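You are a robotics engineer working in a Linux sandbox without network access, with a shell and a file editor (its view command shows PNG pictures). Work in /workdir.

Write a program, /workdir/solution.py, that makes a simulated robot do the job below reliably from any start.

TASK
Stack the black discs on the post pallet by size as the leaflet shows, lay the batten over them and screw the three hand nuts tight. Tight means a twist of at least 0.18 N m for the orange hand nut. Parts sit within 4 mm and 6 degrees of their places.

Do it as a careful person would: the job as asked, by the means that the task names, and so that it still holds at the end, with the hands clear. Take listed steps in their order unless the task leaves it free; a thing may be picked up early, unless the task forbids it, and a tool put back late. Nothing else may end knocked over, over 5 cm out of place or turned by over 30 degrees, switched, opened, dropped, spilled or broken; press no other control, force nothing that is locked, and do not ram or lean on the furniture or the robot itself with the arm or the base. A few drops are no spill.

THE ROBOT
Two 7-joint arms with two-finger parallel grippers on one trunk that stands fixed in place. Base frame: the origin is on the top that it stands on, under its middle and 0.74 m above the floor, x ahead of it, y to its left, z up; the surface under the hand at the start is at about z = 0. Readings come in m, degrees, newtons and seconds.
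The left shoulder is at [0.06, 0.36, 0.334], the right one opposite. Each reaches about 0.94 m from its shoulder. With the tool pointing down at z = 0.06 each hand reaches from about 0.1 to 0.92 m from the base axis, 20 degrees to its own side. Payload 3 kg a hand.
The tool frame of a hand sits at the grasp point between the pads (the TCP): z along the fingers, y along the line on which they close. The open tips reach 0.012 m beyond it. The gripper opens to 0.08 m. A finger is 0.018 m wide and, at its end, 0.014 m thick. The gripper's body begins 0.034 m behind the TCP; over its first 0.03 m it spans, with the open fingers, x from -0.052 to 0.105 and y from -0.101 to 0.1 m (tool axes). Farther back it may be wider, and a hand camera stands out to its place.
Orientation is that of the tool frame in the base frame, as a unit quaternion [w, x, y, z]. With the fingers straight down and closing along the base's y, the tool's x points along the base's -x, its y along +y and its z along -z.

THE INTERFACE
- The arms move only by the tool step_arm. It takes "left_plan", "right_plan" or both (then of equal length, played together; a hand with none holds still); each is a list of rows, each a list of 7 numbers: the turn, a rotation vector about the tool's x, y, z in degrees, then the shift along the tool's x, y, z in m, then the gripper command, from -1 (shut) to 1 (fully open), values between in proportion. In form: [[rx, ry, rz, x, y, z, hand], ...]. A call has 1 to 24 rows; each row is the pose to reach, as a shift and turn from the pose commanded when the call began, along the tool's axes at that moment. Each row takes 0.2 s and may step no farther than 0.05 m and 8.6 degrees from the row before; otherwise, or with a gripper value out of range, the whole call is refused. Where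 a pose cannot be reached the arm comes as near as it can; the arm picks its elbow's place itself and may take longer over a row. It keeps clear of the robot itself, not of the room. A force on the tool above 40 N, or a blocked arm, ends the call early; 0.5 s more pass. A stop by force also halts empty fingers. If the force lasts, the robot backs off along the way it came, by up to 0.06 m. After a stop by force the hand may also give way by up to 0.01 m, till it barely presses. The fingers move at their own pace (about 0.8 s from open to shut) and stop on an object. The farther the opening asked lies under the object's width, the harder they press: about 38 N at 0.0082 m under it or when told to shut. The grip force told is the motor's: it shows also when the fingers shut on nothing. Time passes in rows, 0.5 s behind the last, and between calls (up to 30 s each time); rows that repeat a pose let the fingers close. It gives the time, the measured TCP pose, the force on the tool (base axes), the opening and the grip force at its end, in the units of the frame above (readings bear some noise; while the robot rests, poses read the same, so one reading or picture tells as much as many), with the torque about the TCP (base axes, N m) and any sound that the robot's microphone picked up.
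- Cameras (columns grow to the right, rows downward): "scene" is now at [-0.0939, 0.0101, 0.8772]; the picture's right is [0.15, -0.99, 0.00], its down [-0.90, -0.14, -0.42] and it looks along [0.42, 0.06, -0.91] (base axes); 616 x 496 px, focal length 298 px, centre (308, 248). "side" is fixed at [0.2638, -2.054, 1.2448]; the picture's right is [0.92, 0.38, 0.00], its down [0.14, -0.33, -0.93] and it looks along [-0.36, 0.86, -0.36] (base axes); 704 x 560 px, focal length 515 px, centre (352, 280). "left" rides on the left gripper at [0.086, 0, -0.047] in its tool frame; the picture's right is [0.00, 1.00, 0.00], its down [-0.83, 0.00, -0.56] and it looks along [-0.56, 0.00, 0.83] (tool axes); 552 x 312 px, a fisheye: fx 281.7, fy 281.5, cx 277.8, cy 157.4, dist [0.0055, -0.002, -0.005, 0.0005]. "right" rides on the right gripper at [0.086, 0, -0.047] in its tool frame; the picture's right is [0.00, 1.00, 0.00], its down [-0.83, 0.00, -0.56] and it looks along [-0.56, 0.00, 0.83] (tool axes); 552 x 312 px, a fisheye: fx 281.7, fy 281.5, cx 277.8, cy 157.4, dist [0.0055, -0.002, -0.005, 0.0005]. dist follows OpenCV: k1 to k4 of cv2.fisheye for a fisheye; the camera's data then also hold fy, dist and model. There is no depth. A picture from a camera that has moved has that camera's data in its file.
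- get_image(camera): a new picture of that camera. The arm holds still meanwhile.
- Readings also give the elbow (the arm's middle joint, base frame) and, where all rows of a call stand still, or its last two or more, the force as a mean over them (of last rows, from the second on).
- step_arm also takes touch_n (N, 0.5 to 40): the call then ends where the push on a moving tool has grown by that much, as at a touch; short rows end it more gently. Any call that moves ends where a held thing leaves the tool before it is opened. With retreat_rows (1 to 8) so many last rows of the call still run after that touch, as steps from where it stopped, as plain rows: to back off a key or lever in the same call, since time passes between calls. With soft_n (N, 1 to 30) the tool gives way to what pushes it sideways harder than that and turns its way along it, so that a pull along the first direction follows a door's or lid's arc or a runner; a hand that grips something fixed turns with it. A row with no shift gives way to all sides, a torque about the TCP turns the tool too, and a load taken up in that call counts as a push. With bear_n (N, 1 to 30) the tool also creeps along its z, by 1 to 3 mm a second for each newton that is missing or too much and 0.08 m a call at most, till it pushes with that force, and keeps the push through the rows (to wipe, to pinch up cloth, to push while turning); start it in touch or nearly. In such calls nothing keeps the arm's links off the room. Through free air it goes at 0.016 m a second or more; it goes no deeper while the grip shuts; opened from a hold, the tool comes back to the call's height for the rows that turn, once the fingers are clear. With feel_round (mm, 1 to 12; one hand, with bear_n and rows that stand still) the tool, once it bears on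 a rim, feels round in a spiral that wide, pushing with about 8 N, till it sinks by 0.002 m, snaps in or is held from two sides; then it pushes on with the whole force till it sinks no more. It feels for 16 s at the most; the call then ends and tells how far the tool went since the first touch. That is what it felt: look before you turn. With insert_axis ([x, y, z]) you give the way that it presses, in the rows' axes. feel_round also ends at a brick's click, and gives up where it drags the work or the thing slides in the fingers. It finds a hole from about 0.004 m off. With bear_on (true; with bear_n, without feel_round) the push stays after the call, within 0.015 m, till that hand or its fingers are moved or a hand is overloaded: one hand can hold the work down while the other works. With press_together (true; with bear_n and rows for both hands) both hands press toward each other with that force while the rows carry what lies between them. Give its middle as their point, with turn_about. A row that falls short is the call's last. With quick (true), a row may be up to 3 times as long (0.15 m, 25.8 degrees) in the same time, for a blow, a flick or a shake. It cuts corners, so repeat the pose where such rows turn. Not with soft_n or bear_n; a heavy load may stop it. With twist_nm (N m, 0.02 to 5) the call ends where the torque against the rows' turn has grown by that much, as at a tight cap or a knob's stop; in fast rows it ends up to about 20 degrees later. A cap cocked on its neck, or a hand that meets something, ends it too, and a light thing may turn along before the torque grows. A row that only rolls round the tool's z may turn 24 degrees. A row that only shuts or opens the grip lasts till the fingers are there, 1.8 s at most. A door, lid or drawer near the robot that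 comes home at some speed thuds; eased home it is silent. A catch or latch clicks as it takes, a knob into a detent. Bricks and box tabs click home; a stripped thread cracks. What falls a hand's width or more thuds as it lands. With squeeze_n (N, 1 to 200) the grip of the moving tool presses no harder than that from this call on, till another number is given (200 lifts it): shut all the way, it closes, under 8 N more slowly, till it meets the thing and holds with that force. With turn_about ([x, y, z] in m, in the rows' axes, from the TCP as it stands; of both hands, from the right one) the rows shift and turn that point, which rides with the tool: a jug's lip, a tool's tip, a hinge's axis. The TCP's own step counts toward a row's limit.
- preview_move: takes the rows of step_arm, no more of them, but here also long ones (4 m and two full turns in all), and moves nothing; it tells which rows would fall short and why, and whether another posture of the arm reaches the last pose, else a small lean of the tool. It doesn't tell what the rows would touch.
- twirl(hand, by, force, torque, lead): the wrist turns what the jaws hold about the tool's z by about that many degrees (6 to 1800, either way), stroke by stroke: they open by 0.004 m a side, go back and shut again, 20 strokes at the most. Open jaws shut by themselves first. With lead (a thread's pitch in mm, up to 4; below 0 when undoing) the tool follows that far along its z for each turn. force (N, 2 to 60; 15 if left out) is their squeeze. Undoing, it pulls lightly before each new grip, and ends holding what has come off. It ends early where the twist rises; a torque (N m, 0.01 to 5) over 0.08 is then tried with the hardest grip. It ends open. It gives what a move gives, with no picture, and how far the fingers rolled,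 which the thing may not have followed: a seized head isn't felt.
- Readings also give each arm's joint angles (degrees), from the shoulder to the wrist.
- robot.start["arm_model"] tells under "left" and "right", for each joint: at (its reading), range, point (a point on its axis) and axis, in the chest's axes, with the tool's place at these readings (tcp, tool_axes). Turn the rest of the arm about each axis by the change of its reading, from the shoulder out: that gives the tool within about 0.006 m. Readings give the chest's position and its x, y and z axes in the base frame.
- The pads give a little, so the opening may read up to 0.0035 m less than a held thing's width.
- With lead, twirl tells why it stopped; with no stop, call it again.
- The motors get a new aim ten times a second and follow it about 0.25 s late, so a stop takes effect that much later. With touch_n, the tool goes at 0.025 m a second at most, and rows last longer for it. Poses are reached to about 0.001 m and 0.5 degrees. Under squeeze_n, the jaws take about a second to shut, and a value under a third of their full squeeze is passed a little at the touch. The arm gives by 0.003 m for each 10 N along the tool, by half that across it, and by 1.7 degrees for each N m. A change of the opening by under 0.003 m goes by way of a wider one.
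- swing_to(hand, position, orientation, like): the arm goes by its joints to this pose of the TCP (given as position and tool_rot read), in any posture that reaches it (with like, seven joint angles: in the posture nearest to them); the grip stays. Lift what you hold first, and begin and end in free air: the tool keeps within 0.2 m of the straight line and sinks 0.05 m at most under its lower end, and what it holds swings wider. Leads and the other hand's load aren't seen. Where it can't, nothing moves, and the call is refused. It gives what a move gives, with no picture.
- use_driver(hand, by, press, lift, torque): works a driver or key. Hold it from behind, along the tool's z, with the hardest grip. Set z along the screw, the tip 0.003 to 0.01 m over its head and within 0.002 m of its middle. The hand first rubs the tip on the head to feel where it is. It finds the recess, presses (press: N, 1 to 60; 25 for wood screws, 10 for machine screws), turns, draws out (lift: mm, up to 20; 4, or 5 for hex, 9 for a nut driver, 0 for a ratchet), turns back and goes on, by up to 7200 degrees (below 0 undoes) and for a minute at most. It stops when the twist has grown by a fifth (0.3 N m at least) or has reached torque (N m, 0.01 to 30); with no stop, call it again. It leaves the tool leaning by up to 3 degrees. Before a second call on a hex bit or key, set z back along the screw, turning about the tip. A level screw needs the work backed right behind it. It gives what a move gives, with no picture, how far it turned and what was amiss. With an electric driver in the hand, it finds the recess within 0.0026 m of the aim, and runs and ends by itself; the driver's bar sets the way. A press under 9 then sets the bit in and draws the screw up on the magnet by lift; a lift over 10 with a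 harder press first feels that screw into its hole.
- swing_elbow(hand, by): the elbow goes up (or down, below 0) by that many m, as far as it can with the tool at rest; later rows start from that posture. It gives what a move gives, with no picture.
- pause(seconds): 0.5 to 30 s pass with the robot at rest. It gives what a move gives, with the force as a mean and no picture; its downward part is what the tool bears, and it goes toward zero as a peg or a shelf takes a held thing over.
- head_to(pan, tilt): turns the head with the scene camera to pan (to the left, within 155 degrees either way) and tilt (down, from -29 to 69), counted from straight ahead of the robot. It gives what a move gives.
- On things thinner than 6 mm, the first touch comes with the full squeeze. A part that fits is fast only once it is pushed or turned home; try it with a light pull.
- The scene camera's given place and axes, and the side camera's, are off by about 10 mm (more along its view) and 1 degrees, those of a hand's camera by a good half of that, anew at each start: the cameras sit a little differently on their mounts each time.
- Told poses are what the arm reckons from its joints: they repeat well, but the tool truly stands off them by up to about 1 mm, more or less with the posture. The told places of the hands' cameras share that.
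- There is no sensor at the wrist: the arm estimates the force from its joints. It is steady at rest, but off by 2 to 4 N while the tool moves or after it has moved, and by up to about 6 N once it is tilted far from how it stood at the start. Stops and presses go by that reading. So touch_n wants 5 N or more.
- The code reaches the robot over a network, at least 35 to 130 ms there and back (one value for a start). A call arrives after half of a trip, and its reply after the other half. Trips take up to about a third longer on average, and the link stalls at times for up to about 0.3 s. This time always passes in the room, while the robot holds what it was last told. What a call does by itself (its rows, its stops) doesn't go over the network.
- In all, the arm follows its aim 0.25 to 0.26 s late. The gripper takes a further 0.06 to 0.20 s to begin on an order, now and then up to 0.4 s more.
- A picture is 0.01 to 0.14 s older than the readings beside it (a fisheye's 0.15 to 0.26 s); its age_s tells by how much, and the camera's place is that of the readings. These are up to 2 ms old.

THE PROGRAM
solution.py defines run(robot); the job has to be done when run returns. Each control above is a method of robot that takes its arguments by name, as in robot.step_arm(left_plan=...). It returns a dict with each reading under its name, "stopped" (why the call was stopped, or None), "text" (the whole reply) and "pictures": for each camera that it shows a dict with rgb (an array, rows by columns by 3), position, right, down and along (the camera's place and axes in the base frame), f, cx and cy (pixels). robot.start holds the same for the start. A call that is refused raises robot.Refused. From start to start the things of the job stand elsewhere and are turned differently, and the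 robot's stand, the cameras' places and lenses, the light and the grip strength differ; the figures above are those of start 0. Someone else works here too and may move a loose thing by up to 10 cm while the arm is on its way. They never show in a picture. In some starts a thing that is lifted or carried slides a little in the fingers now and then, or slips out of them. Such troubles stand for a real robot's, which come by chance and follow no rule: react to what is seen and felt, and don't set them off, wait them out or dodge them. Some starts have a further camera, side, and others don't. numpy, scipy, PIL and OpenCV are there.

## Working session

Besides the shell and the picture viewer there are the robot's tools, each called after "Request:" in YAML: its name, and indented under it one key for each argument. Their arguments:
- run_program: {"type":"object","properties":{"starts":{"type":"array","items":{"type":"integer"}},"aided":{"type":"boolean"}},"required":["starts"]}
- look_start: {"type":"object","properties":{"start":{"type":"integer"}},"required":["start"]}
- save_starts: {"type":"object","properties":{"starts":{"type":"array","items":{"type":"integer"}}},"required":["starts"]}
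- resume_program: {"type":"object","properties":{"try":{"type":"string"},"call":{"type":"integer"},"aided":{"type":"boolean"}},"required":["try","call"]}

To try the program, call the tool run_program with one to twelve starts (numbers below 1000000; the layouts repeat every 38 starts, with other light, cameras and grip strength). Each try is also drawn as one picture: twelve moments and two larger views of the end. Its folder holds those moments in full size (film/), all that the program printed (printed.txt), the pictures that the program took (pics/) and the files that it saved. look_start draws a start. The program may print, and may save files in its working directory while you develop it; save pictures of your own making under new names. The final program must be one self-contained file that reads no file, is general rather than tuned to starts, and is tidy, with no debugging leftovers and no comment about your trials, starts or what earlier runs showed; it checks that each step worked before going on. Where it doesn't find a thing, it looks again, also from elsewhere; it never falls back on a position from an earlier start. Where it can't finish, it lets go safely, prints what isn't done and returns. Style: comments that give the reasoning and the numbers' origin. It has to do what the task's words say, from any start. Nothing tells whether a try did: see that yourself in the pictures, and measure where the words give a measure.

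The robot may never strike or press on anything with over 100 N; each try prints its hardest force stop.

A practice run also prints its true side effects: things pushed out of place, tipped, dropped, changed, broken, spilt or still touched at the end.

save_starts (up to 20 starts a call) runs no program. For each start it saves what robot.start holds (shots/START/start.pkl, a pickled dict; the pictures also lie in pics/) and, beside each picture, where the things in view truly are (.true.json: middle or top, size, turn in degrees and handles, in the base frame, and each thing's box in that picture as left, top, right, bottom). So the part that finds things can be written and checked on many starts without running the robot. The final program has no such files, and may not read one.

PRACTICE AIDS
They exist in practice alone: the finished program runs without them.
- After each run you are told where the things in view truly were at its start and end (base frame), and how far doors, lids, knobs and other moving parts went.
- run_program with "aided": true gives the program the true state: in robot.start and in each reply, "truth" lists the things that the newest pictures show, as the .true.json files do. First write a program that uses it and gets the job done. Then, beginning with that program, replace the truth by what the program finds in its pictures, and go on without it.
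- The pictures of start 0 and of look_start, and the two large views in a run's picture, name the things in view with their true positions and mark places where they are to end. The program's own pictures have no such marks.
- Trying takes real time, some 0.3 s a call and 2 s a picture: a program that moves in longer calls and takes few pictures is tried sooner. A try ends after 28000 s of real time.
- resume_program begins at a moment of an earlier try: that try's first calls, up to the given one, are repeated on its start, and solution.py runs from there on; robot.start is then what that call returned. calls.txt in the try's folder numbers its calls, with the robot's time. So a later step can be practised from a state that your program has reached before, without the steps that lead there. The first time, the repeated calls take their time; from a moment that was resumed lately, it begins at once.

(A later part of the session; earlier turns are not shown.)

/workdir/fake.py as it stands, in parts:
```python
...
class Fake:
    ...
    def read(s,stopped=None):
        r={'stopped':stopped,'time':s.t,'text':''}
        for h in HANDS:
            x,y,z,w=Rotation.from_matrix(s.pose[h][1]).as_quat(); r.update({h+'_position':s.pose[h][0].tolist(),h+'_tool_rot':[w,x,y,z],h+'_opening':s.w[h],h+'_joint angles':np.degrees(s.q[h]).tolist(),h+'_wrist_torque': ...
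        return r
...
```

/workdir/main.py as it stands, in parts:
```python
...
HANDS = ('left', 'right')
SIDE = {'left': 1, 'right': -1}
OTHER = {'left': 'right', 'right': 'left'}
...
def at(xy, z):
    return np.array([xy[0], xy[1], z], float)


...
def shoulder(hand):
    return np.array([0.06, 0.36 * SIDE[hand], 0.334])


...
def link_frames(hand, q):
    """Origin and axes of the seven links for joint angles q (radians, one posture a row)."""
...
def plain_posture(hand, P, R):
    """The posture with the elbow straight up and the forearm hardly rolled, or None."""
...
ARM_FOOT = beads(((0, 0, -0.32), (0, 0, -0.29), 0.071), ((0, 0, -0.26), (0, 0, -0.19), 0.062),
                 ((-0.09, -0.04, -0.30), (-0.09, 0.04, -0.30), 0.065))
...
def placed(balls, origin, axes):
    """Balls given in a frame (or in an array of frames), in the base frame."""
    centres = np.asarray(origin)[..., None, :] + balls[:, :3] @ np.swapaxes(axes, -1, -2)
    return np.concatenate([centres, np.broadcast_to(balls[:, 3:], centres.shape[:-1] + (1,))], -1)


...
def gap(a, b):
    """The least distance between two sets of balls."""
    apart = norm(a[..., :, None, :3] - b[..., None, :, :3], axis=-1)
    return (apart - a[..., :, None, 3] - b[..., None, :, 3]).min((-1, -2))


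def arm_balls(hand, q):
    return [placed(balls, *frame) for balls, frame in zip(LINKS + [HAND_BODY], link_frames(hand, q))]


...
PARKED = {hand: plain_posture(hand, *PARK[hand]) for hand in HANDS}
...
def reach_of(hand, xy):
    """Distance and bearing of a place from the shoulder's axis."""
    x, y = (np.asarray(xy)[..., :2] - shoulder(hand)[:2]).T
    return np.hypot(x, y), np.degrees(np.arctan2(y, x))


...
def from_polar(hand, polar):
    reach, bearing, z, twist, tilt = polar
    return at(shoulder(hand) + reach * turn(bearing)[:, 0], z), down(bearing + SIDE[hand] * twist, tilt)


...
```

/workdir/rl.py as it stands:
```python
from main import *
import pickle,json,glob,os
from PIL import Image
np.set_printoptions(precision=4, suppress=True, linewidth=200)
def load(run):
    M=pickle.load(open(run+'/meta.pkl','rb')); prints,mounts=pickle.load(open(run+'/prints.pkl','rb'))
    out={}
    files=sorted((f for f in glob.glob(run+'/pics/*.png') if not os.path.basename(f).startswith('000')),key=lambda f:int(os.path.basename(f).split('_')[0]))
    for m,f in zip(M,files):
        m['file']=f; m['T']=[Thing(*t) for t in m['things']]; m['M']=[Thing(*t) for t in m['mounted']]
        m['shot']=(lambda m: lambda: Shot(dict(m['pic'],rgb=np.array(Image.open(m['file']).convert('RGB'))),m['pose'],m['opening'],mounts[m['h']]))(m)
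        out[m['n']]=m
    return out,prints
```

```bash
cd /workdir; for s in 0 9 26; do echo == $s; grep -n -m3 -B7 "could not change" runs/027_start$s/log.txt | cut -c1-330 | head -24; done
```

```text
== 0
122-   # pick left large [0.1958 0.4077] [ 0.14 19.33  0.02 40.67 20.  ] cramped
123-[8.5] 108 213.8 step_arm l {'left_plan': 18} [0.4202 0.1858 0.3   ] F [-1.7, -1.6, -1.3] w 0.08 [ 44 -25 -18 148  -9  56 -83]  
124-[3.6] 109 217.3 swing_to l {} [0.5488 0.3387 0.3211] F [-3.4, -1.6, 0.6] w 0.08 [  22  -20  -18  149  -59   28 -114]  
125-[1.7] 110 219.3 swing_to l {} [0.5212 0.4293 0.2817] F [-2.6, -2.3, 1.4] w 0.08 [   0  -14  -20  149 -110    1 -144]  
126-[2.7] 111 221.2 swing_to l {} [0.3306 0.5123 0.201 ] F [-2.9, -2.8, 0.9] w 0.08 [ -25   -9  -18  150 -158  -27 -177]  
127-REFUSED swing_to left [0.1958 0.4077 0.064 ] [ -30.   18.  -12.  160. -154.  -24. -187.] it found no way there; nothing moved
128-   #   seen large d[1.1 0.4] sw-0.0 like1.00 view0.38 w 0.08
129:   # PRINT put on large disc 3: the left arm could not change its posture
--
170-[1.0] 148 295.2 swing_to r {} [ 0.0599 -0.7598  0.4198] F [0.4, 0.2, -0.8] w 0.08 [-91 -29   1 135   0  74   0]  
171-[2.4] 149 299.1 step_arm l {'left_plan': 17} [0.2598 0.7067 0.3   ] F [-2.4, -2.1, 1.5] w 0.08 [-46 -24 -14 148  -7  56 -84]  
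172-[2.1] 150 302.7 swing_to l {} [0.3401 0.7615 0.321 ] F [-4.0, -2.9, 1.5] w 0.08 [ -37  -19  -17  148  -58   28 -115]  
173-[1.1] 151 304.7 swing_to l {} [0.4319 0.6426 0.2808] F [-2.6, -0.2, 1.6] w 0.08 [ -31  -14  -18  149 -110    0 -143]  
174-[1.3] 152 306.6 swing_to l {} [0.3305 0.5121 0.2008] F [-2.0, -0.8, 1.1] w 0.08 [ -24   -9  -19  150 -157  -27 -178]  
175-REFUSED swing_to left [0.1955 0.4078 0.064 ] [ -30.   18.  -12.  160. -154.  -24. -187.] it found no way there; nothing moved
176-   #   seen nut d[0.6 0.7] sw1.6 like1.00 view1.00 w 0.08
177:   # PRINT put on large disc 3: the left arm could not change its posture
--
218-[1.1] 189 378.6 swing_to r {} [ 0.0595 -0.7597  0.4202] F [0.8, -1.3, -0.4] w 0.08 [-91 -29   1 135   0  74   0]  
219-[2.6] 190 382.6 step_arm l {'left_plan': 17} [0.2599 0.706  0.3003] F [-3.1, -2.4, 1.5] w 0.08 [-46 -24 -14 148  -7  56 -84]  
220-[1.9] 191 386.1 swing_to l {} [0.448  0.6542 0.325 ] F [-4.3, -0.9, 0.3] w 0.08 [ -30  -19  -10  149   42   28 -109]  
221-[1.2] 192 388.0 swing_to l {} [0.4798 0.5958 0.2934] F [-2.9, 0.2, 1.1] w 0.08 [ -17  -14   -2  149   94    0 -136]  
222-[1.3] 193 389.9 swing_to l {} [0.3804 0.4567 0.2128] F [-1.8, -0.7, 0.4] w 0.08 [   1   -9    1  151  142  -28 -158]  
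223-REFUSED swing_to left [0.1949 0.4079 0.064 ] [ -11.   19.   13.  160.  154.  -24. -172.] it found no way there; nothing moved
== 9
127-   # pick left large [0.1841 0.3734] [  0.12   6.15   0.02 133.85 -20.  ] cramped
128-[5.6] 113 234.2 step_arm l {'left_plan': 14} [0.4057 0.1599 0.2997] F [-1.4, 0.1, 0.1] w 0.0801 [ 30 -24   0 148   0  55 -90]  
129-[2.9] 114 237.8 swing_to l {} [0.4836 0.1334 0.3157] F [-1.1, -2.5, -0.1] w 0.0801 [ 27 -19  -1 150  48  28 -55]  
130-[1.8] 115 239.7 swing_to l {} [0.5127 0.2626 0.2784] F [0.0, -2.4, 0.1] w 0.0801 [ 23 -15   0 152  98   1 -20]  
131-[2.4] 116 241.7 swing_to l {} [0.3683 0.3539 0.2018] F [-1.3, -0.5, 0.7] w 0.0801 [ 24 -11  -4 154 144 -28  18]  
132-REFUSED swing_to left [0.1841 0.3734 0.064 ] [ 14.  17.   6. 163. 156. -21.   5.] it found no way there; nothing moved
133-   #   seen large d[-0.3 -0.1] sw-0.1 like0.96 view0.39 w 0.0801
134:   # PRINT put on large disc 3: the left arm could not change its posture
--
176-[1.0] 154 320.5 swing_to r {} [ 0.0606 -0.7599  0.4202] F [2.5, -0.7, 1.5] w 0.0801 [-91 -29   1 135   0  74   0]  
177-[2.7] 155 325.3 step_arm l {'left_plan': 17} [0.2601 0.7062 0.3   ] F [-0.8, -0.3, 1.4] w 0.0801 [-47 -24 -13 148  -6  56 -85]  
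178-[1.9] 156 328.9 swing_to l {} [0.472  0.6081 0.3175] F [-0.8, -1.3, -0.3] w 0.0801 [-26 -19  -8 150  45  28 -52]  
179-[1.7] 157 330.9 swing_to l {} [0.5054 0.4992 0.2799] F [-1.4, -0.4, 1.0] w 0.0801 [ -2 -15  -5 152  95   1 -18]  
180-[1.5] 158 332.9 swing_to l {} [0.3702 0.3561 0.2021] F [-1.0, -0.1, 0.8] w 0.0801 [ 21 -10  -1 154 145 -27  17]  
181-REFUSED swing_to left [0.1856 0.3736 0.064 ] [ 14.  17.   7. 163. 155. -21.   5.] it found no way there; nothing moved
182-   #   seen nut d[0.7 0.5] sw1.1 like1.00 view1.00 w 0.0801
183:   # PRINT put on large disc 3: the left arm could not change its posture
--
225-[1.2] 196 413.0 swing_to r {} [ 0.0603 -0.7596  0.4196] F [2.0, 0.5, 2.6] w 0.0801 [-91 -29   1 135   0  74  -1]  
226-[2.4] 197 417.1 step_arm l {'left_plan': 17} [0.2598 0.7069 0.3002] F [-0.3, -1.3, 0.2] w 0.0801 [-47 -24 -13 148  -6  56 -85]  
227-[1.7] 198 420.7 swing_to l {} [0.4705 0.6089 0.3177] F [-1.1, -0.2, -0.8] w 0.0801 [-26 -20  -7 150  45  28 -52]  
228-[1.1] 199 422.7 swing_to l {} [0.5051 0.4999 0.2801] F [-0.8, -0.3, 1.1] w 0.0801 [ -2 -15  -5 152  94   0 -17]  
229-[1.2] 200 424.7 swing_to l {} [0.3694 0.355  0.2018] F [0.1, 0.3, 0.3] w 0.0801 [ 21 -11  -2 154 145 -27  17]  
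230-REFUSED swing_to left [0.1851 0.3735 0.064 ] [ 14.  17.   7. 163. 155. -21.   5.] it found no way there; nothing moved
== 26
115-   # pick left large [0.0292 0.2014] [   0.16 -100.99    0.02   60.99   20.  ] cramped
116-[8.7] 101 200.8 step_arm l {'left_plan': 17} [0.4065 0.1601 0.3003] F [0.0, -1.3, -1.7] w 0.0794 [ 58 -27 -27 148 -14  57 -79]  
117-[3.4] 102 204.1 swing_to l {} [0.442  0.0857 0.2773] F [2.3, 2.7, -1.4] w 0.0794 [  63  -18  -27  152  -58   28 -111]  
118-[2.0] 103 206.0 swing_to l {} [0.3106 0.0177 0.2093] F [1.7, -1.4, -2.3] w 0.0794 [  69  -10  -29  155 -106    0 -139]  
119-[2.3] 104 207.8 swing_to l {} [0.1542 0.1423 0.143 ] F [0.5, -2.3, -1.0] w 0.0794 [  71   -2  -27  158 -150  -28 -173]  
120-REFUSED swing_to left [0.0292 0.2014 0.064 ] [  71.   18.    2.  159. -152.  -22. -175.] it found no way there; nothing moved
121-   #   seen large d[-0.2  0.4] sw-1.1 like0.91 view0.60 w 0.0794
122:   # PRINT put on large disc 3: the left arm could not change its posture
--
166-[2.2] 143 290.6 swing_to r {} [ 0.0599 -0.7602  0.4197] F [1.2, 0.9, 0.4] w 0.0802 [-91 -29   1 134   1  74   0]  
167-[2.6] 144 294.6 step_arm l {'left_plan': 17} [0.2599 0.7066 0.3003] F [0.1, -1.6, 0.7] w 0.0794 [-58 -24  -2 148  -1  55 -89]  
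168-[2.0] 145 298.3 swing_to l {} [0.4841 0.5625 0.2772] F [1.8, -1.1, 1.3] w 0.0794 [ -12  -16  -12  151  -52   28 -116]  
169-[1.3] 146 300.3 swing_to l {} [0.452  0.1908 0.2083] F [2.3, -0.8, -1.7] w 0.0794 [  30   -9  -20  154 -103    0 -141]  
170-[1.3] 147 302.3 swing_to l {} [0.1553 0.1457 0.141 ] F [0.5, -1.6, -0.2] w 0.0794 [  64   -2  -19  158 -152  -28 -169]  
171-REFUSED swing_to left [0.0285 0.2016 0.064 ] [  68.   18.    6.  159. -154.  -21. -172.] it found no way there; nothing moved
172-   #   seen nut d[0.5 1.4] sw1.0 like1.00 view1.00 w 0.0794
173:   # PRINT put on large disc 3: the left arm could not change its posture
--
217-[1.2] 186 382.2 swing_to r {} [ 0.0601 -0.7606  0.4198] F [1.3, 1.7, 0.6] w 0.0802 [-91 -29   1 134   0  74   0]  
218-[3.7] 187 386.4 step_arm l {'left_plan': 17} [0.2602 0.7062 0.3001] F [0.9, -0.9, 0.1] w 0.0794 [-58 -24  -2 148  -1  56 -89]  
219-[2.2] 188 389.9 swing_to l {} [0.4827 0.5633 0.2761] F [-0.2, 0.1, 1.2] w 0.0794 [ -11  -16  -13  152  -51   28 -116]  
220-[1.7] 189 392.1 swing_to l {} [0.4543 0.1926 0.2082] F [1.2, 0.4, -2.6] w 0.0794 [  32   -9  -22  155 -102    0 -143]  
221-[1.4] 190 394.1 swing_to l {} [0.1536 0.1424 0.1428] F [3.0, -1.9, 2.1] w 0.0794 [  68   -2  -23  158 -151  -27 -171]  
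222-REFUSED swing_to left [0.0296 0.2014 0.064 ] [  70.   18.    2.  159. -152.  -22. -175.] it found no way there; nothing moved
```

```bash
cd /workdir && ls runs | tr '\n' ' '; echo; for d in runs/01[0-7]_*; do if [ -f $d/log.txt ]; then echo == $d; grep -i "swing\|REFUSED" $d/log.txt | cut -c1-200 | head -6; fi; done 2>/dev/null | head -70
```

```text
003_start0 004_start12 004_start13 005_start0 006_start26 006_start9 007_start0 007_start1 007_start10 007_start11 007_start12 007_start2 007_start3 007_start4 007_start5 007_start6 007_start7 007_start8 008_start13 008_start14 008_start15 008_start16 008_start17 008_start18 008_start19 008_start20 008_start21 008_start22 008_start23 008_start24 009_start25 009_start27 009_start28 009_start29 009_start30 009_start31 009_start32 009_start33 009_start34 009_start35 009_start36 009_start37 010_start0 011_start0 012_start0 013_start0 014_start0 015_start0 016_start0 017_start0 018_start0 019_start0 020_start0 021_start0 022_start0 023_start1 023_start2 023_start3 024_start0 025_start0 026_start0 026_start12 026_start21 026_start26 026_start5 026_start9 027_start0 027_start12 027_start21 027_start26 027_start5 027_start9 
== runs/014_start0
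7 19.6 swing_to l {} [0.5724 0.4277 0.3272] F [-3.8, -2.4, 0.6] w 0.08 [  6 -15 -14 145  39  24 -53]  
8 21.7 swing_to l {} [0.6016 0.418  0.3342] F [-2.7, -1.1, 1.3] w 0.08 [ -1  -8   4 138  96  -1 -31]  
9 23.8 swing_to l {} [0.5091 0.3243 0.2545] F [-1.3, -1.8, 2.1] w 0.08 [  4  -1  11 132 150 -25  -5]  
10 25.5 swing_to l {} [0.1949 0.4083 0.0551] F [-0.4, -2.8, 2.8] w 0.08 [ -8  20  11 159 154 -22   9]  
15 32.2 swing_to l {} [0.5091 0.3245 0.2553] F [-3.7, -0.4, -2.0] w 0.0593 [ -2  -1  17 131 151 -25  -7]  
REFUSED swing_to left [0.6016 0.4183 0.3343] [ -2.  -8.   6. 138.  95.  -0. -31.] it found no way there; nothing moved
== runs/015_start0
REFUSED swing_to left [0.6033 0.4104 0.3367] [ -2.  -8.   6. 138.  95.   0. -31.] it found no way there; nothing moved
REFUSED swing_to left [0.6033 0.4104 0.3367] [ -2.  -8.   6. 138.  95.   0. -31.] it found no way there; nothing moved
1 33.9 swing_to l {} [0.57   0.3872 0.299 ] F [-3.1, -1.8, -0.8] w 0.0593 [ -9  -4  18 134 127 -13 -24]  
REFUSED swing_to left [0.6033 0.4104 0.3367] [ -2.  -8.   6. 138.  95.   0. -31.] it found no way there; nothing moved
REFUSED swing_to left [0.5702 0.4337 0.3265] [  5. -15. -14. 145.  40.  24. -54.] it found no way there; nothing moved
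REFUSED swing_to left [0.4359 0.4968 0.25  ] [-20. -19.   0. 152.   0.  47. -90.] it found no way there; nothing moved
== runs/016_start0
1 27.7 swing_to l {} [0.6033 0.4104 0.3365] F [-3.4, -1.0, -0.3] w 0.08 [ -7  -8  11 138  94   0 -30]  
2 28.4 swing_to l {} [0.6033 0.4104 0.337 ] F [-3.3, -0.3, -0.4] w 0.08 [ -7  -8  11 138  95   0 -30]  
3 29.8 swing_to l {} [0.4346 0.4405 0.1277] F [-1.1, -2.0, 1.5] w 0.08 [ -6   6  10 150 121 -11  -7]  
4 31.2 swing_to l {} [0.6031 0.4105 0.3361] F [-4.0, -0.6, 0.0] w 0.08 [ -6  -8  10 138  93   1 -28]  
5 33.2 swing_to l {} [0.57   0.4341 0.3267] F [-1.7, -1.3, 2.0] w 0.08 [  5 -15 -14 145  40  24 -54]  
6 34.9 swing_to l {} [0.4356 0.4974 0.2503] F [-0.9, -4.1, 0.4] w 0.08 [-20 -19   0 152   0  47 -90]  
== runs/017_start0
7 19.1 swing_to l {} [0.4572 0.5665 0.3186] F [-4.4, -1.1, 1.0] w 0.08 [ -5 -28 -28 154  31  31 -41]  
8 21.2 swing_to l {} [0.4429 0.5229 0.2547] F [-2.2, -0.3, 0.4] w 0.08 [ -4 -22  -9 161  90   2 -12]  
9 23.3 swing_to l {} [0.2512 0.442  0.1679] F [-1.7, -2.2, 0.7] w 0.08 [  0 -16   6 168 146 -28  16]  
10 25.1 swing_to l {} [0.1952 0.4085 0.0543] F [-1.1, -2.4, 2.0] w 0.08 [-10  20  14 160 151 -22  12]  
REFUSED step_arm left [] [] row 1 steps farther than a row can; nothing moved
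```

```bash
cd /workdir && for s in 12 21 5; do echo == $s; grep -B2 "PRINT.*\(through (None\|while turning\)" runs/027_start$s/log.txt | grep -v "^--" | cut -c1-250 | sed 's/step_arm//; s/_plan//' | head -33; done
```

```text
== 12
[10.3] 185 391.6  r {'right': 18} [0.2754 0.2717 0.1874] F [-0.5, -1.0, -0.9] w 0.0579 [-90 -31 158  99  14  53  62]  
   # right hand out of reach, approached as far as the arm can: row 16 (row 16: the arm would meet the other arm; short by 0.009 m and 0.0 degrees) | right joints allow a turn about the tool's z of: [0.0, -270.0] [0.0, -0.11, -0.11]
   # PRINT put on large disc 2: the right hand did not get through (None)
[7.0] 288 608.8  r {'right': 18} [0.2842 0.2814 0.1871] F [0.4, -1.5, -1.7] w 0.0585 [-95 -32 164  96  11  53  66]  
   # right hand out of reach, approached as far as the arm can: row 17 (row 17: the arm would meet the other arm; short by 0.014 m and 2.0 degrees) | right joints allow a turn about the tool's z of: [0.0, -270.0] [-0.03, 0.04, -0.1]
   # PRINT put on large disc 3: the right hand did not get through (None)
[7.7] 345 728.2  r {'right': 18} [0.2779 0.2703 0.1877] F [-0.4, -2.8, -0.9] w 0.0591 [-88 -32 155  99  16  53  59]  
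   # right hand out of reach, approached as far as the arm can: row 16 (row 16: the arm would meet the other arm; short by 0.01 m and 1.0 degrees) | right joints allow a turn about the tool's z of: [0.0, -270.0] [0.18, 0.08, 0.07]
   # PRINT put on large disc 3: the right hand did not get through (None)
   #   seen medium d[-1.3  0.1] sw-0.6 like1.00 view1.00 w 0.0492
[6.1] 663 1383.6  r {'right': 15} [0.2785 0.1994 0.1858] F [0.0, -1.5, -0.2] w 0.0492 [-52 -41 114 112  45  58  40]  
   # PRINT put on medium disc 3: the right hand did not get through (None)
== 21
[1.1] 565 1068.5  l {'left': 6, 'touch_n': 7} [ 0.4298 -0.0165  0.1284] F [1.7, -0.1, 0.8] w 0.0421 [ 33  16  12 132  -6  32 100]  
[16.4] 566 1072.7  l {'left': 13, 'squeeze_n': 15} [ 0.4293 -0.0166  0.1275] F [-0.9, 0.1, -0.4] w 0.0295 [ -13   30   58  130  -41   41 -156]  
   # PRINT tighten the nut on the small post: the hand was stopped while turning
[1.5] 577 1092.9  l {'left': 6, 'touch_n': 7} [ 0.4285 -0.0165  0.1282] F [0.5, -0.9, -0.4] w 0.0414 [ 35  16  10 132  -5  33  99]  
[12.5] 578 1096.7  l {'left': 13, 'squeeze_n': 15} [ 0.428  -0.0166  0.1272] F [-1.7, 1.3, -0.2] w 0.0302 [ -11   28   55  130  -38   39 -159]  
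   # PRINT tighten the nut on the small post: the hand was stopped while turning
[2.2] 589 1116.9  l {'left': 6, 'touch_n': 7} [ 0.4278 -0.0163  0.1268] F [-0.5, -0.1, 0.6] w 0.0421 [ 35  16  10 132  -5  32  98]  
[14.4] 590 1120.7  l {'left': 13, 'squeeze_n': 15} [ 0.4274 -0.0162  0.1257] F [0.1, -2.1, 0.3] w 0.0302 [ -11   28   55  130  -38   39 -159]  
   # PRINT tighten the nut on the small post: the hand was stopped while turning
[1.6] 606 1158.2  r {'right': 6, 'touch_n': 7} [ 0.4272 -0.0154  0.1282] F [0.1, -2.2, 1.0] w 0.0428 [ -35   57   79  131  -69   61 -141]  
[13.3] 607 1162.2  r {'right': 13, 'squeeze_n': 15} [ 0.4269 -0.0148  0.127 ] F [1.1, 1.2, -0.1] w 0.0292 [ -5  19  46 136 -25  33 113]  
   # PRINT tighten the nut on the small post: the hand was stopped while turning
[3.4] 678 1315.7  r {'right': 20} [ 0.5201 -0.5279  0.3048] F [1.0, -1.5, 1.0] w 0.0421 [ 19 -10 -38 132  -8  56 -80]  
[3.2] 679 1320.3  r {'right': 20} [ 0.0639 -0.762   0.4203] F [0.1, -1.5, 0.6] w 0.0421 [-42 -37 -37 133 -22  79  20]  
   # PRINT clear the hands: the right hand did not get through (None)
== 5
   # right hand out of reach, approached as far as the arm can: row 3 (row 3: the arm would meet the other arm; short by 0.012 m and 2.0 degrees) | right joints allow a turn about the tool's z of: [120.0, 0.0] [-0.01, -0.02, -0.09]
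   #   seen large d[1.4 0.3] sw-0.1 like1.00 view0.39 w 0.0799
   # PRINT put on large disc 2: the right hand did not get through (None)
   # right hand out of reach, approached as far as the arm can: row 3 (row 3: the arm would meet the other arm; short by 0.008 m and 1.0 degrees) | right joints allow a turn about the tool's z of: [100.0, -10.0] [-0.06, -0.02, -0.16]
   #   seen nut d[-0.9 -0.3] sw1.2 like1.00 view1.00 w 0.0799
   # PRINT put on large disc 2: the right hand did not get through (None)
   # right hand out of reach, approached as far as the arm can: row 3 (row 3: the arm would meet the other arm; short by 0.011 m and 1.0 degrees) | right joints allow a turn about the tool's z of: [100.0, -10.0] [-0.04, 0.0, -0.38]
   #   seen nut d[-0.4  0.8] sw1.4 like1.00 view1.00 w 0.0799
   # PRINT put on large disc 2: the right hand did not get through (None)
   # left hand out of reach, approached as far as the arm can: row 16 (row 16: the arm would meet the other arm; short by 0.02 m and 0.0 degrees) | left joints allow a turn about the tool's z of: [280.0, 0.0] [0.03, 0.0, -0.11]
   #   seen small d[-0.5  0. ] sw-1.8 like0.92 view0.68 w 0.0598
   # PRINT put on small disc 3: the left hand did not get through (None)
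   # left hand out of reach, approached as far as the arm can: row 17 (row 17: the arm would meet the other arm; short by 0.021 m and 0.0 degrees) | left joints allow a turn about the tool's z of: [200.0, 0.0] [-0.11, 0.12, -0.15]
   #   seen nut d[0.6 0. ] sw1.3 like1.00 view1.00 w 0.0598
   # PRINT put on small disc 3: the left hand did not get through (None)
   #   shows small disc 3 False 
[3.8] 455 876.2  l {'left': 20} [0.3872 0.4939 0.411 ] F [1.8, -1.5, -1.5] w 0.0598 [ -32  -43   17  148  -12   67 -102]  
   # PRINT put on small disc 3: the left hand did not get through (None)
   # left hand out of reach, approached as far as the arm can: row 17 (row 17: the arm would meet the other arm; short by 0.021 m and 0.0 degrees) | left joints allow a turn about the tool's z of: [200.0, 0.0] [0.03, 0.11, -0.17]
   #   seen small d[0.3 0.3] sw-1.5 like0.85 view0.47 w 0.0599
   # PRINT put on small disc 4: the left hand did not get through (None)
   # left hand out of reach, approached as far as the arm can: row 17 (row 17: the arm would meet the other arm; short by 0.021 m and 0.0 degrees) | left joints allow a turn about the tool's z of: [190.0, 0.0] [-0.02, -0.06, -0.1]
   #   seen nut d[-0.4 -0.1] sw1.4 like1.00 view1.00 w 0.0599
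   # PRINT put on small disc 4: the left hand did not get through (None)
   # left hand out of reach, approached as far as the arm can: row 17 (row 17: the arm would meet the other arm; short by 0.032 m and 0.0 degrees) | left joints allow a turn about the tool's z of: [210.0, 0.0] [0.05, 0.02, -0.12]
   #   seen nut d[ 0.  -0.6] sw1.3 like1.00 view1.00 w 0.0599
   # PRINT put on small disc 4: the left hand did not get through (None)
REFUSED swing_to left [ 0.2606 -0.3135  0.19  ] [73. 36.  0. 88. -0. 56. 59.] it found no way there; nothing moved
[3.8] 601 1177.3  l {'left': 20} [0.4718 0.3151 0.281 ] F [0.8, 0.2, 0.6] w 0.0599 [ -4 -20  10 147   5  52  30]  
   # PRINT put on small disc 4: the left hand did not get through (None)
   # left hand out of reach, approached as far as the arm can: row 17 (row 17: the arm would meet the other arm; short by 0.021 m and 0.0 degrees) | left joints allow a turn about the tool's z of: [110.0, 0.0] [0.09, 0.19, -0.05]
   #   seen nut d[0.4 0.6] sw1.2 like1.00 view1.00 w 0.0599
   # PRINT put on small disc 4: the left hand did not get through (None)
```

```bash
cd /workdir && grep -v "locate\|shows\|missing \[0, 0, 0, 0, 0\] \[\]" runs/027_start12/out.txt | cut -c1-150 | head -75
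```

```text
78 165 pallet [0.2803 0.1998] -90.1 leaflet [0.555 0.144]
78 165 pick right large [ 0.2177 -0.0142] [ 0.38 65.48  0.02 20.48  0.  ] final
88 186   seen large d[-0.5 -0.1] sw-0.5 like1.00 view1.00 w 0.0591
89 186 PRINT put on large disc 1: the right hand did not get through (stopped in row 6 (right hand): the held thing left the tool; the commanded pose 
127 263 pick right large [ 0.219  -0.0125] [ 0.38 65.41  0.02 20.41  0.  ] final
138 281   seen large d[-0.4  0.1] sw-0.5 like1.00 view1.00 w 0.0579
141 293   slide 0.3 large d[1.  0.3] sw0.4 like0.93 view0.39
149 305 pick left large [0.0945 0.628 ] [  0.27  82.66   0.02 -52.66  15.  ] shift
162 329   seen large d[-0.2  1.1] sw-0.4 like1.00 view1.00 w 0.0594
173 329 pick right large [ 0.2    -0.0194] [ 0.37 67.66  0.02 52.66  0.  ] final
184 381   seen large d[-0.8 -0.2] sw-0.6 like1.00 view1.00 w 0.0582
185 381 PRINT put on large disc 2: the right hand did not get through (None)
230 484 pick right large [ 0.2623 -0.0217] [  0.39  59.12   0.02 104.12   0.  ] final
241 503   seen large d[0.3 1.2] sw-0.5 like1.00 view1.00 w 0.0582
244 514   slide -0.4 large d[1.7 0.2] sw0.3 like1.00 view0.39
252 528 pick left large [0.4356 0.4025] [ 0.38  6.46  0.02 -6.46  0.  ] shift
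266 552   seen large d[-0.3  0.6] sw-0.6 like0.97 view1.00 w 0.0594
276 552 pick right large [ 0.2596 -0.0196] [  0.39  59.61   0.02 104.61   0.  ] final
287 598   seen large d[0.3 0.2] sw-0.5 like1.00 view1.00 w 0.0585
288 598 PRINT put on large disc 3: the right hand did not get through (None)
333 699 pick right large [ 0.2198 -0.0213] [ 0.37 64.74  0.02 34.74  0.  ] final
344 718   seen large d[-1.1  0.6] sw-0.5 like1.00 view1.00 w 0.0591
345 718 PRINT put on large disc 3: the right hand did not get through (None)
390 820 pick right large [ 0.2602 -0.0216] [  0.39  59.39   0.02 104.39   0.  ] final
401 839   seen large d[0.4 1.3] sw-0.5 like1.00 view1.00 w 0.0
401 839 PRINT put on large disc 3: it slipped from the fingers
438 917 pick right large [ 0.2609 -0.0214] [  0.39  59.32   0.02 -60.68   0.  ] final
449 937   seen large d[-0.6  0.6] sw-0.5 like1.00 view1.00 w 0.0594
453 950   slide 0.4 large d[0.7 0.3] sw0.1 like1.00 view0.39
461 962 pick right medium [ 0.3722 -0.2259] [ 0.34 23.24  0.02 68.24  0.  ] final
469 970   seen medium d[-0.5 -0. ] sw-0.5 like1.00 view1.00 w 0.0486
473 983   slide -0.1 medium d[1.2 0.4] sw0.1 like0.93 view0.42
480 994 pick left medium [0.3167 0.4478] [ 0.27 18.88  0.02 -3.88 15.  ] shift
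494 1019   seen medium d[-0.8  1.2] sw-0.5 like1.00 view1.00 w 0.0492
504 1019 pick right medium [0.4005 0.2398] [ 0.69 60.42  0.02 60.42  0.  ] final
515 1066   seen medium d[-0.3  0.1] sw-0.6 like0.90 view1.00 w 0.0486
516 1066 PRINT put on medium disc 2: the right hand did not get through (stopped in row 12 (right hand): the held thing left the tool; the commanded p
553 1144 missing [0, 1, 0, 0, 0] []
581 1198 missing [0, 1, 0, 0, 0] []
581 1198 pick left medium [ 0.2084 -0.1816] [  0.56 -74.68   0.02  74.68   0.  ] shift
592 1222   seen medium d[-1.3 -0.1] sw-0.6 like1.00 view1.00 w 0.0483
601 1222 pick right medium [ 0.2393 -0.0586] [ 0.35 59.26  0.02 74.26  0.  ] final
612 1266   seen medium d[-0.4  2.8] sw-0.6 like0.97 view1.00 w 0.0483
615 1276   slide -1.9 medium d[3.5 0.3] sw0.6 like1.00 view0.35
628 1301 pick left medium [0.3748 0.6659] [  0.44  44.18   0.02 -44.18   0.  ] shift
641 1324   seen medium d[-0.1  0.7] sw-0.6 like0.94 view1.00 w 0.048
651 1324 pick right medium [ 0.2608 -0.02  ] [ 0.39 59.43  0.02 -0.57  0.  ] final
662 1374   seen medium d[-1.3  0.1] sw-0.6 like1.00 view1.00 w 0.0492
663 1374 PRINT put on medium disc 3: the right hand did not get through (None)
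704 1464 missing [0, 1, 0, 0, 0] []
732 1518 missing [0, 1, 0, 0, 0] []
732 1518 pick right medium [ 0.223  -0.0209] [ 0.38 64.33  0.02 34.33  0.  ] final
739 1527   seen medium d[-0.7  1.3] sw-0.5 like1.00 view1.00 w 0.0489
742 1537   slide -0.7 medium d[2.  0.3] sw0.3 like0.93 view0.40
790 1629 missing [0, 1, 0, 0, 0] []
819 1685 missing [0, 1, 0, 0, 0] []
819 1685 PRINT put on medium disc 4: no such part is to be seen
855 1756 missing [0, 1, 0, 0, 0] []
883 1809 missing [0, 1, 0, 0, 0] []
883 1809 PRINT put on medium disc 4: no such part is to be seen
919 1879 missing [0, 1, 0, 0, 0] []
948 1936 missing [0, 1, 0, 0, 0] []
948 1936 PRINT put on medium disc 4: no such part is to be seen
984 2008 missing [0, 1, 0, 0, 0] []
1012 2061 missing [0, 1, 0, 0, 0] []
1012 2061 PRINT put on medium disc 4: no such part is to be seen
1048 2129 missing [0, 1, 0, 0, 0] []
1077 2185 missing [0, 1, 0, 0, 0] []
1077 2185 PRINT put on medium disc 4: no such part is to be seen
1113 2253 missing [0, 1, 0, 0, 0] []
1141 2306 missing [0, 1, 0, 0, 0] []
1141 2306 PRINT put on medium disc 4: no such part is to be seen
1177 2375 missing [0, 1, 0, 0, 0] []
1206 2430 missing [0, 1, 0, 0, 0] []
1206 2430 PRINT put on medium disc 4: no such part is to be seen
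```

```bash
cd /workdir && for s in 12 5; do grep -B3 "PRINT.*\(left the tool\|slipped\)" runs/027_start$s/log.txt | cut -c1-200| sed 's/step_arm//; s/_plan//'; done; grep -h "slide " runs/027_*/out.txt | awk '{printf "%s:%s ", $5,$4} END {print ""}'
```

```text
[1.6] 88 191.1  r {'right': 2} [ 0.2171 -0.014   0.0619] F [0.9, 0.8, -2.2] w 0.0591 [-46 -23 124 154  58  23 -20]  
   #   seen large d[-0.5 -0.1] sw-0.5 like1.00 view1.00 w 0.0591
[3.5] 89 193.6  r {'right': 18} [ 0.217  -0.0139  0.1552] F [0.6, -1.9, 0.5] w 0.0 [  8 -16  63 159  28  32   1] stopped in row 6 (right hand): the held thing left the tool; the commanded
   # PRINT put on large disc 1: the right hand did not get through (stopped in row 6 (right hand): the held thing left the tool; the commanded pose is now the measured one)
--
[2.3] 400 843.2  r {'right': 1, 'squeeze_n': 200} [ 0.2606 -0.0207  0.0199] F [0.4, -0.3, 1.5] w 0.0582 [-50 -42 125 146  80  34  50]  
[2.1] 401 845.1  r {'right': 2} [ 0.2605 -0.0206  0.062 ] F [0.1, 0.0, -1.3] w 0.0 [-42 -37 114 150  70  35  56] stopped in row 2 (right hand): the held thing left the tool; the commanded
   #   seen large d[0.4 1.3] sw-0.5 like1.00 view1.00 w 0.0
   # PRINT put on large disc 3: it slipped from the fingers
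--
[1.6] 515 1071.7  r {'right': 2} [0.4002 0.2401 0.0589] F [0.0, 0.0, -1.5] w 0.0486 [-82 -59 134  89  50  54  34]  
   #   seen medium d[-0.3  0.1] sw-0.6 like0.90 view1.00 w 0.0486
[4.6] 516 1074.8  r {'right': 12} [0.2819 0.2    0.1901] F [0.1, -0.9, 0.1] w 0.0 [-56 -36 119 113  39  54  43] stopped in row 12 (right hand): the held thing left the tool; the commanded
   # PRINT put on medium disc 2: the right hand did not get through (stopped in row 12 (right hand): the held thing left the tool; the commanded pose is now the measured one)
   #   seen small d[-0.1  0.3] sw-0.8 like1.00 view1.00 w 0.0379
[5.9] 721 1414.7  r {'right': 20} [ 0.4867 -0.2966  0.1808] F [0.6, 1.1, 0.2] w 0.0379 [-56 -11  66 149  17  36  18]  
[1.0] 722 1415.9  r {'right': 8} [ 0.4865 -0.247   0.1832] F [-0.1, 1.7, -0.7] w 0.0 [-54 -10  70 148  16  37  19] stopped in row 4 (right hand): the held thing left the tool; the command
   # PRINT put on small disc 5: the right hand did not get through (stopped in row 4 (right hand): the held thing left the tool; the commanded pose is now the measured one)
large:-0.5 large:-0.2 large:0.3 large:-0.4 large:0.4 medium:-0.1 medium:-1.9 medium:-0.7 large:-0.1 large:0.1 large:-0.5 medium:-0.0 medium:-0.3 medium:-0.3 medium:0.1 small:0.2 small:0.3 small:-0.1 small:0.1 small:-0.1 batten:0.3 nut:1.4 nut:-0.1 nut:0.2 large:0.3 large:0.1 large:-0.5 large:0.1 large:-0.4 medium:-0.7 medium:0.2 medium:-0.3 medium:0.1 small:-0.1 small:-0.3 small:-0.9 small:-0.3 small:-0.0 batten:0.4 nut:0.6 nut:0.7 nut:0.1 large:-0.1 large:0.7 
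```

```bash
cd /workdir && cat > t22.py <<'E'
from rl import *
import re
# all poses in the logs: least model gaps, and those where the robot stopped for the other arm
def gaps(h,q):
    links=arm_balls(h,q); o=OTHER[h]; oth=[placed(ARM_FOOT,shoulder(o),np.eye(3))]+arm_balls(o,PARKED[o])[:3]
    return np.array([[gap(a,b) for b in oth] for a in links[4:]])
rows=[]
for f in glob.glob('runs/027*/log.txt')+glob.glob('runs/026*/log.txt'):
    L=open(f).read().split('\n')
    for i,l in enumerate(L):
        m=re.search(r'(step_arm|swing_to) (.) .*?\} \[(.*?)\] F .* w [\d.]+ \[(.*?)\]',l)
        if not m: continue
        h='left' if m[2]=='l' else 'right'; q=np.radians([float(x) for x in m[4].split()]); P=np.array(m[3].split(),float)
        if reach_of(OTHER[h],P)[0]>0.36: continue
        stop=re.search(r'would meet (.*?);',L[i+1])
        rows.append((gaps(h,q).min(),f[5:17],h[0],P,np.degrees(q).round(),gaps(h,q),stop and stop[1]))
rows.sort(key=lambda r:r[0]); seen=[]
for r in rows:
    if r[0]>0.05 and not r[6]: continue
    if any(norm(r[4]-s)<12 and st==r[6] for s,st in seen): continue
    seen.append((r[4],r[6])); print(r[2],r[3].round(2),r[4].astype(int),' '.join(str((g*1000).round().astype(int)) for g in r[5]),r[6] or '')
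E
python3 t22.py | head -50
```

```text
r [0.28 0.3  0.19] [71 33  1 92  0 55 71] [195  38  42  50] [183  54 109 115] [ 97  10  79 182] 
r [0.28 0.29 0.19] [ 33  45  50  90 -38  62  92] [221  75  74  81] [186  54 117 124] [ 99  11  80 181] 
r [0.28 0.29 0.19] [ 39  41  41  91 -30  59  88] [212  67  70  78] [182  54 119 126] [ 96  11  80 185] 
r [0.28 0.29 0.19] [ 52  36  24  92 -16  56  81] [200  52  61  70] [178  54 119 126] [ 92  12  81 189] 
r [0.28 0.3  0.19] [60 34 14 92 -9 55 77] [199  47  53  63] [184  56 116 123] [ 97  13  83 186] 
r [0.17 0.25 0.06] [ -63  -44  141  109   41   41 -112] [75 36 41 93] [ 60  14  51 132] [ 48  47 144 275] 
r [0.28 0.28 0.19] [-95 -32 164  96  11  53  66] [190  36  40  44] [186  62 108 114] [101  17  85 184] the other arm
l [ 0.25 -0.29  0.19] [ 39  38  41  96 -29  57  60] [269 239 122 163] [168 149  41 106] [ 99  93  21 183] 
r [0.18 0.24 0.16] [ 27  40  57 110 -42  53 -44] [212 110  88  95] [122  23  49  61] [ 71  37  91 192] the other arm
r [0.19 0.24 0.16] [ 26  40  58 110 -42  54 -59] [216 112  87  93] [127  25  50  60] [ 79  28  91 197] the other arm
r [0.28 0.27 0.19] [-88 -32 155  99  16  53  59] [189  41  45  49] [192  76 115 121] [113  29  94 188] the other arm
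r [0.2  0.18 0.23] [ 62   9  14 123  -3  48  64] [276 163  64  63] [210  89  56  55] [127  29  67  92] 
l [ 0.26 -0.31  0.19] [ 47  41  34  88 -25  59  72] [254 224 105 158] [160 142  29 113] [ 83  73  43 172] 
l [ 0.26 -0.32  0.19] [ 40  48  46  83 -36  64  62] [260 230 109 166] [166 147  31 119] [ 98  90  30 183] 
l [ 0.26 -0.32  0.16] [ 41  50  44  84 -37  62  62] [239 219 106 182] [143 132  30 135] [ 83  79  50 208] the other arm
l [ 0.26 -0.32  0.19] [ 39  48  47  83 -37  65 -28] [267 236 114 167] [172 153  35 121] [104  96  32 193] 
l [ 0.26 -0.32  0.16] [ 40  50  45  84 -39  62 -27] [245 224 111 182] [150 139  34 134] [ 88  84  52 223] the other arm
l [ 0.25 -0.29  0.16] [ 40  41  40  96 -31  54  61] [248 227 119 177] [147 135  37 118] [ 82  78  36 204] the other arm
r [0.28 0.2  0.19] [-52 -40 114 112  44  58  40] [204  63  37  40] [217 109 107 111] [149  58 111 168] 
l [ 0.26 -0.31  0.16] [ 47  43  33  88 -27  57  73] [246 224 111 169] [153 141  38 131] [ 77  72  64 196] the other arm
l [ 0.28 -0.37  0.06] [ 47  68  43  66 -46  62  62] [189 185 110 208] [117 117  43 217] [ 67  78 118 300] 
r [0.28 0.3  0.1 ] [ 54  44  21  92 -20  47  83] [137  46  83 128] [136  50 116 174] [ 63  43 111 258] 
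r [0.28 0.2  0.09] [-59 -49 124 112  54  51  36] [124  45  73  83] [176 108 150 176] [126  88 146 256] 
r [0.23 0.21 0.13] [-54 -40 126 114  38  49 -84] [134  52  47  73] [132  49  89 103] [100  83 147 230] 
r [0.32 0.25 0.23] [ 24  34  56 107 -66  60  13] [245 138 113 117] [193  61  49  55] [137  76 121 177] 
r [0.28 0.29 0.09] [ 41  50  37  91 -36  51  91] [150  66 105 158] [137  55 121 182] [ 67  50 118 265] 
```

```bash
cd /workdir && cat >> t22.py <<'E'
print()
def chain(h,q):
    F=link_frames(h,q); s,e,w,t=F[0][0],F[3][0],F[4][0],F[6][0]; z=F[6][1][:,2]
    return [at(s,0),s,s+F[2][1]@[0,0,.316],e,e+F[3][1]@[-.0825,0,0],w,t-0.207*z,t-0.1*z,t]
def sd(a,b,c,d):
    u=np.linspace(0,1,40)[:,None]; return norm((a+(b-a)*u)[:,None]-(c+(d-c)*u),axis=-1).min()
seen=[]
for r in rows:
    if r[0]>0.045 and not r[6]: continue
    if any(norm(r[4]-s)<12 and st==r[6] for s,st in seen): continue
    seen.append((r[4],r[6])); h='left' if r[2]=='l' else 'right'; A=chain(h,np.radians(r[4])); B=chain(OTHER[h],PARKED[OTHER[h]])
    print(r[2],r[3].round(2),' '.join(str(np.array([sd(A[i],A[i+1],B[j],B[j+1])*1000 for j in (0,1)]).round().astype(int)) for i in (4,5,6,7)),r[6] or '')
E
python3 t22.py | sed -n '/^$/,$p'
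```

```text
r [0.28 0.3  0.19] [249 211] [235 210] [224 217] [223 228] 
r [0.28 0.29 0.19] [276 241] [236 217] [225 217] [225 228] 
r [0.28 0.29 0.19] [270 237] [234 217] [225 217] [225 229] 
r [0.28 0.29 0.19] [259 227] [233 218] [224 218] [223 229] 
r [0.28 0.3  0.19] [257 222] [236 217] [227 220] [226 230] 
r [0.17 0.25 0.06] [193 199] [159 170] [158 170] [158 230] 
r [0.28 0.28 0.19] [248 205] [239 210] [231 221] [230 235] the other arm
l [ 0.25 -0.29  0.19] [261 225] [217 198] [208 198] [209 213] 
r [0.18 0.24 0.16] [252 216] [174 150] [169 150] [168 183] the other arm
r [0.19 0.24 0.16] [254 217] [177 151] [172 151] [171 184] the other arm
r [0.28 0.27 0.19] [255 207] [248 218] [244 231] [244 249] the other arm
r [0.2  0.18 0.23] [309 216] [249 173] [225 173] [225 208] 
l [ 0.26 -0.31  0.19] [242 212] [210 197] [201 197] [200 207] 
l [ 0.26 -0.32  0.19] [247 219] [214 202] [204 202] [203 208] 
l [ 0.26 -0.32  0.16] [241 225] [205 201] [203 201] [203 217] the other arm
l [ 0.26 -0.32  0.19] [252 222] [219 205] [209 205] [209 213] 
l [ 0.26 -0.32  0.16] [245 228] [210 204] [207 204] [209 221] the other arm
l [ 0.25 -0.29  0.16] [254 231] [207 197] [204 197] [204 217] the other arm
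r [0.28 0.2  0.19] [270 198] [269 216] [266 240] [266 266] 
l [ 0.26 -0.31  0.16] [244 225] [212 205] [210 205] [210 222] the other arm
l [ 0.28 -0.37  0.06] [236 245] [219 228] [219 228] [219 279] 
r [0.28 0.3  0.1 ] [255 252] [226 227] [226 227] [226 262] 
r [0.28 0.2  0.09] [258 219] [258 250] [272 271] [272 307] 
```

```bash
cd /workdir && cat >> t22.py <<'E'
print('parks')
for b,r,z in ((90,.4,.42),(90,.5,.65),(110,.45,.6),(120,.45,.7),(135,.45,.73),(135,.57,.42),(120,.57,.42),(120,.5,.55),(45,.4,.45),(0,.4,.5),(160,.5,.6)):
    for h in HANDS: PARKED[h]=plain_posture(h,*from_polar(h,(r,b*SIDE[h],z,0,0)))
    print(b,r,z,np.degrees(PARKED['left']).round(),from_polar('left',(r,b,z,0,0))[0].round(2),[int(1000*gaps('left' if x[2]=='l' else 'right',np.radians(x[4]))[:2].min()) for x in rows if x[6]])
E
python3 t22.py | sed -n '/^parks/,$p'; python3 - <<'E'
import glob,numpy as np,cv2
from PIL import Image
fs=sorted(glob.glob('/workdir/shots/*/pics/*side.png'))or sorted(glob.glob('/workdir/shots/*/*side.png')); print(len(fs))
ims=[cv2.resize(np.array(Image.open(f).convert('RGB')),(352,280),interpolation=cv2.INTER_AREA) for f in fs[:12]]
Image.fromarray(np.vstack([np.hstack(ims[i:i+4]) for i in range(0,len(ims)//4*4,4)])).save('/workdir/v/side.png')
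E
```

```text
parks
90 0.4 0.42 [-90. -29.   0. 134.   0.  74.   0.] [0.06 0.76 0.42] [36, 41, 23, 23, 23, 25, 25, 25, 40, 30, 34, 34, 34, 36, 37]
90 0.5 0.65 [-90.  -1.   0.  71.   0. 109.   0.] [0.06 0.86 0.65] [36, 42, 23, 23, 23, 25, 25, 25, 40, 30, 34, 34, 34, 36, 37]
110 0.45 0.6 [-110.  -15.    0.   95.    0.  100.    0.] [-0.09  0.78  0.6 ] [50, 54, 46, 47, 47, 48, 48, 49, 58, 42, 46, 46, 46, 51, 50]
120 0.45 0.7 [-120.   -4.    0.   66.    0.  118.    0.] [-0.16  0.75  0.7 ] [64, 68, 57, 58, 58, 59, 59, 60, 72, 51, 55, 55, 55, 64, 60]
135 0.45 0.73 [-135.    3.    0.   51.    0.  126.    0.] [-0.26  0.68  0.73] [63, 67, 64, 65, 65, 67, 67, 68, 70, 68, 72, 72, 72, 82, 77]
135 0.57 0.42 [-135.    1.    0.  104.    0.   75.    0.] [-0.34  0.76  0.42] [60, 64, 64, 65, 65, 67, 67, 68, 68, 68, 72, 72, 72, 81, 77]
120 0.57 0.42 [-120.    1.    0.  104.    0.   75.    0.] [-0.22  0.85  0.42] [68, 72, 57, 58, 58, 59, 59, 60, 73, 51, 55, 55, 55, 64, 60]
120 0.5 0.55 [-120.   -9.    0.   97.    0.   92.    0.] [-0.19  0.79  0.55] [54, 59, 57, 58, 58, 59, 59, 60, 63, 51, 54, 55, 55, 61, 59]
45 0.4 0.45 [-45. -29.   0. 130.   0.  79.   0.] [0.34 0.64 0.45] [5, 10, -5, -4, -4, -2, -2, -1, 9, 46, 50, 50, 50, 39, 50]
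0 0.4 0.5 [  0. -28.   0. 122.   0.  86.   0.] [0.46 0.36 0.5 ] [28, 30, 27, 27, 27, 29, 29, 30, 31, 95, 99, 99, 99, 86, 99]
160 0.5 0.6 [-160.   -6.    0.   86.    0.  100.    0.] [-0.41  0.53  0.6 ] [33, 37, 40, 40, 40, 43, 43, 43, 40, 82, 85, 86, 86, 91, 90]
29
```

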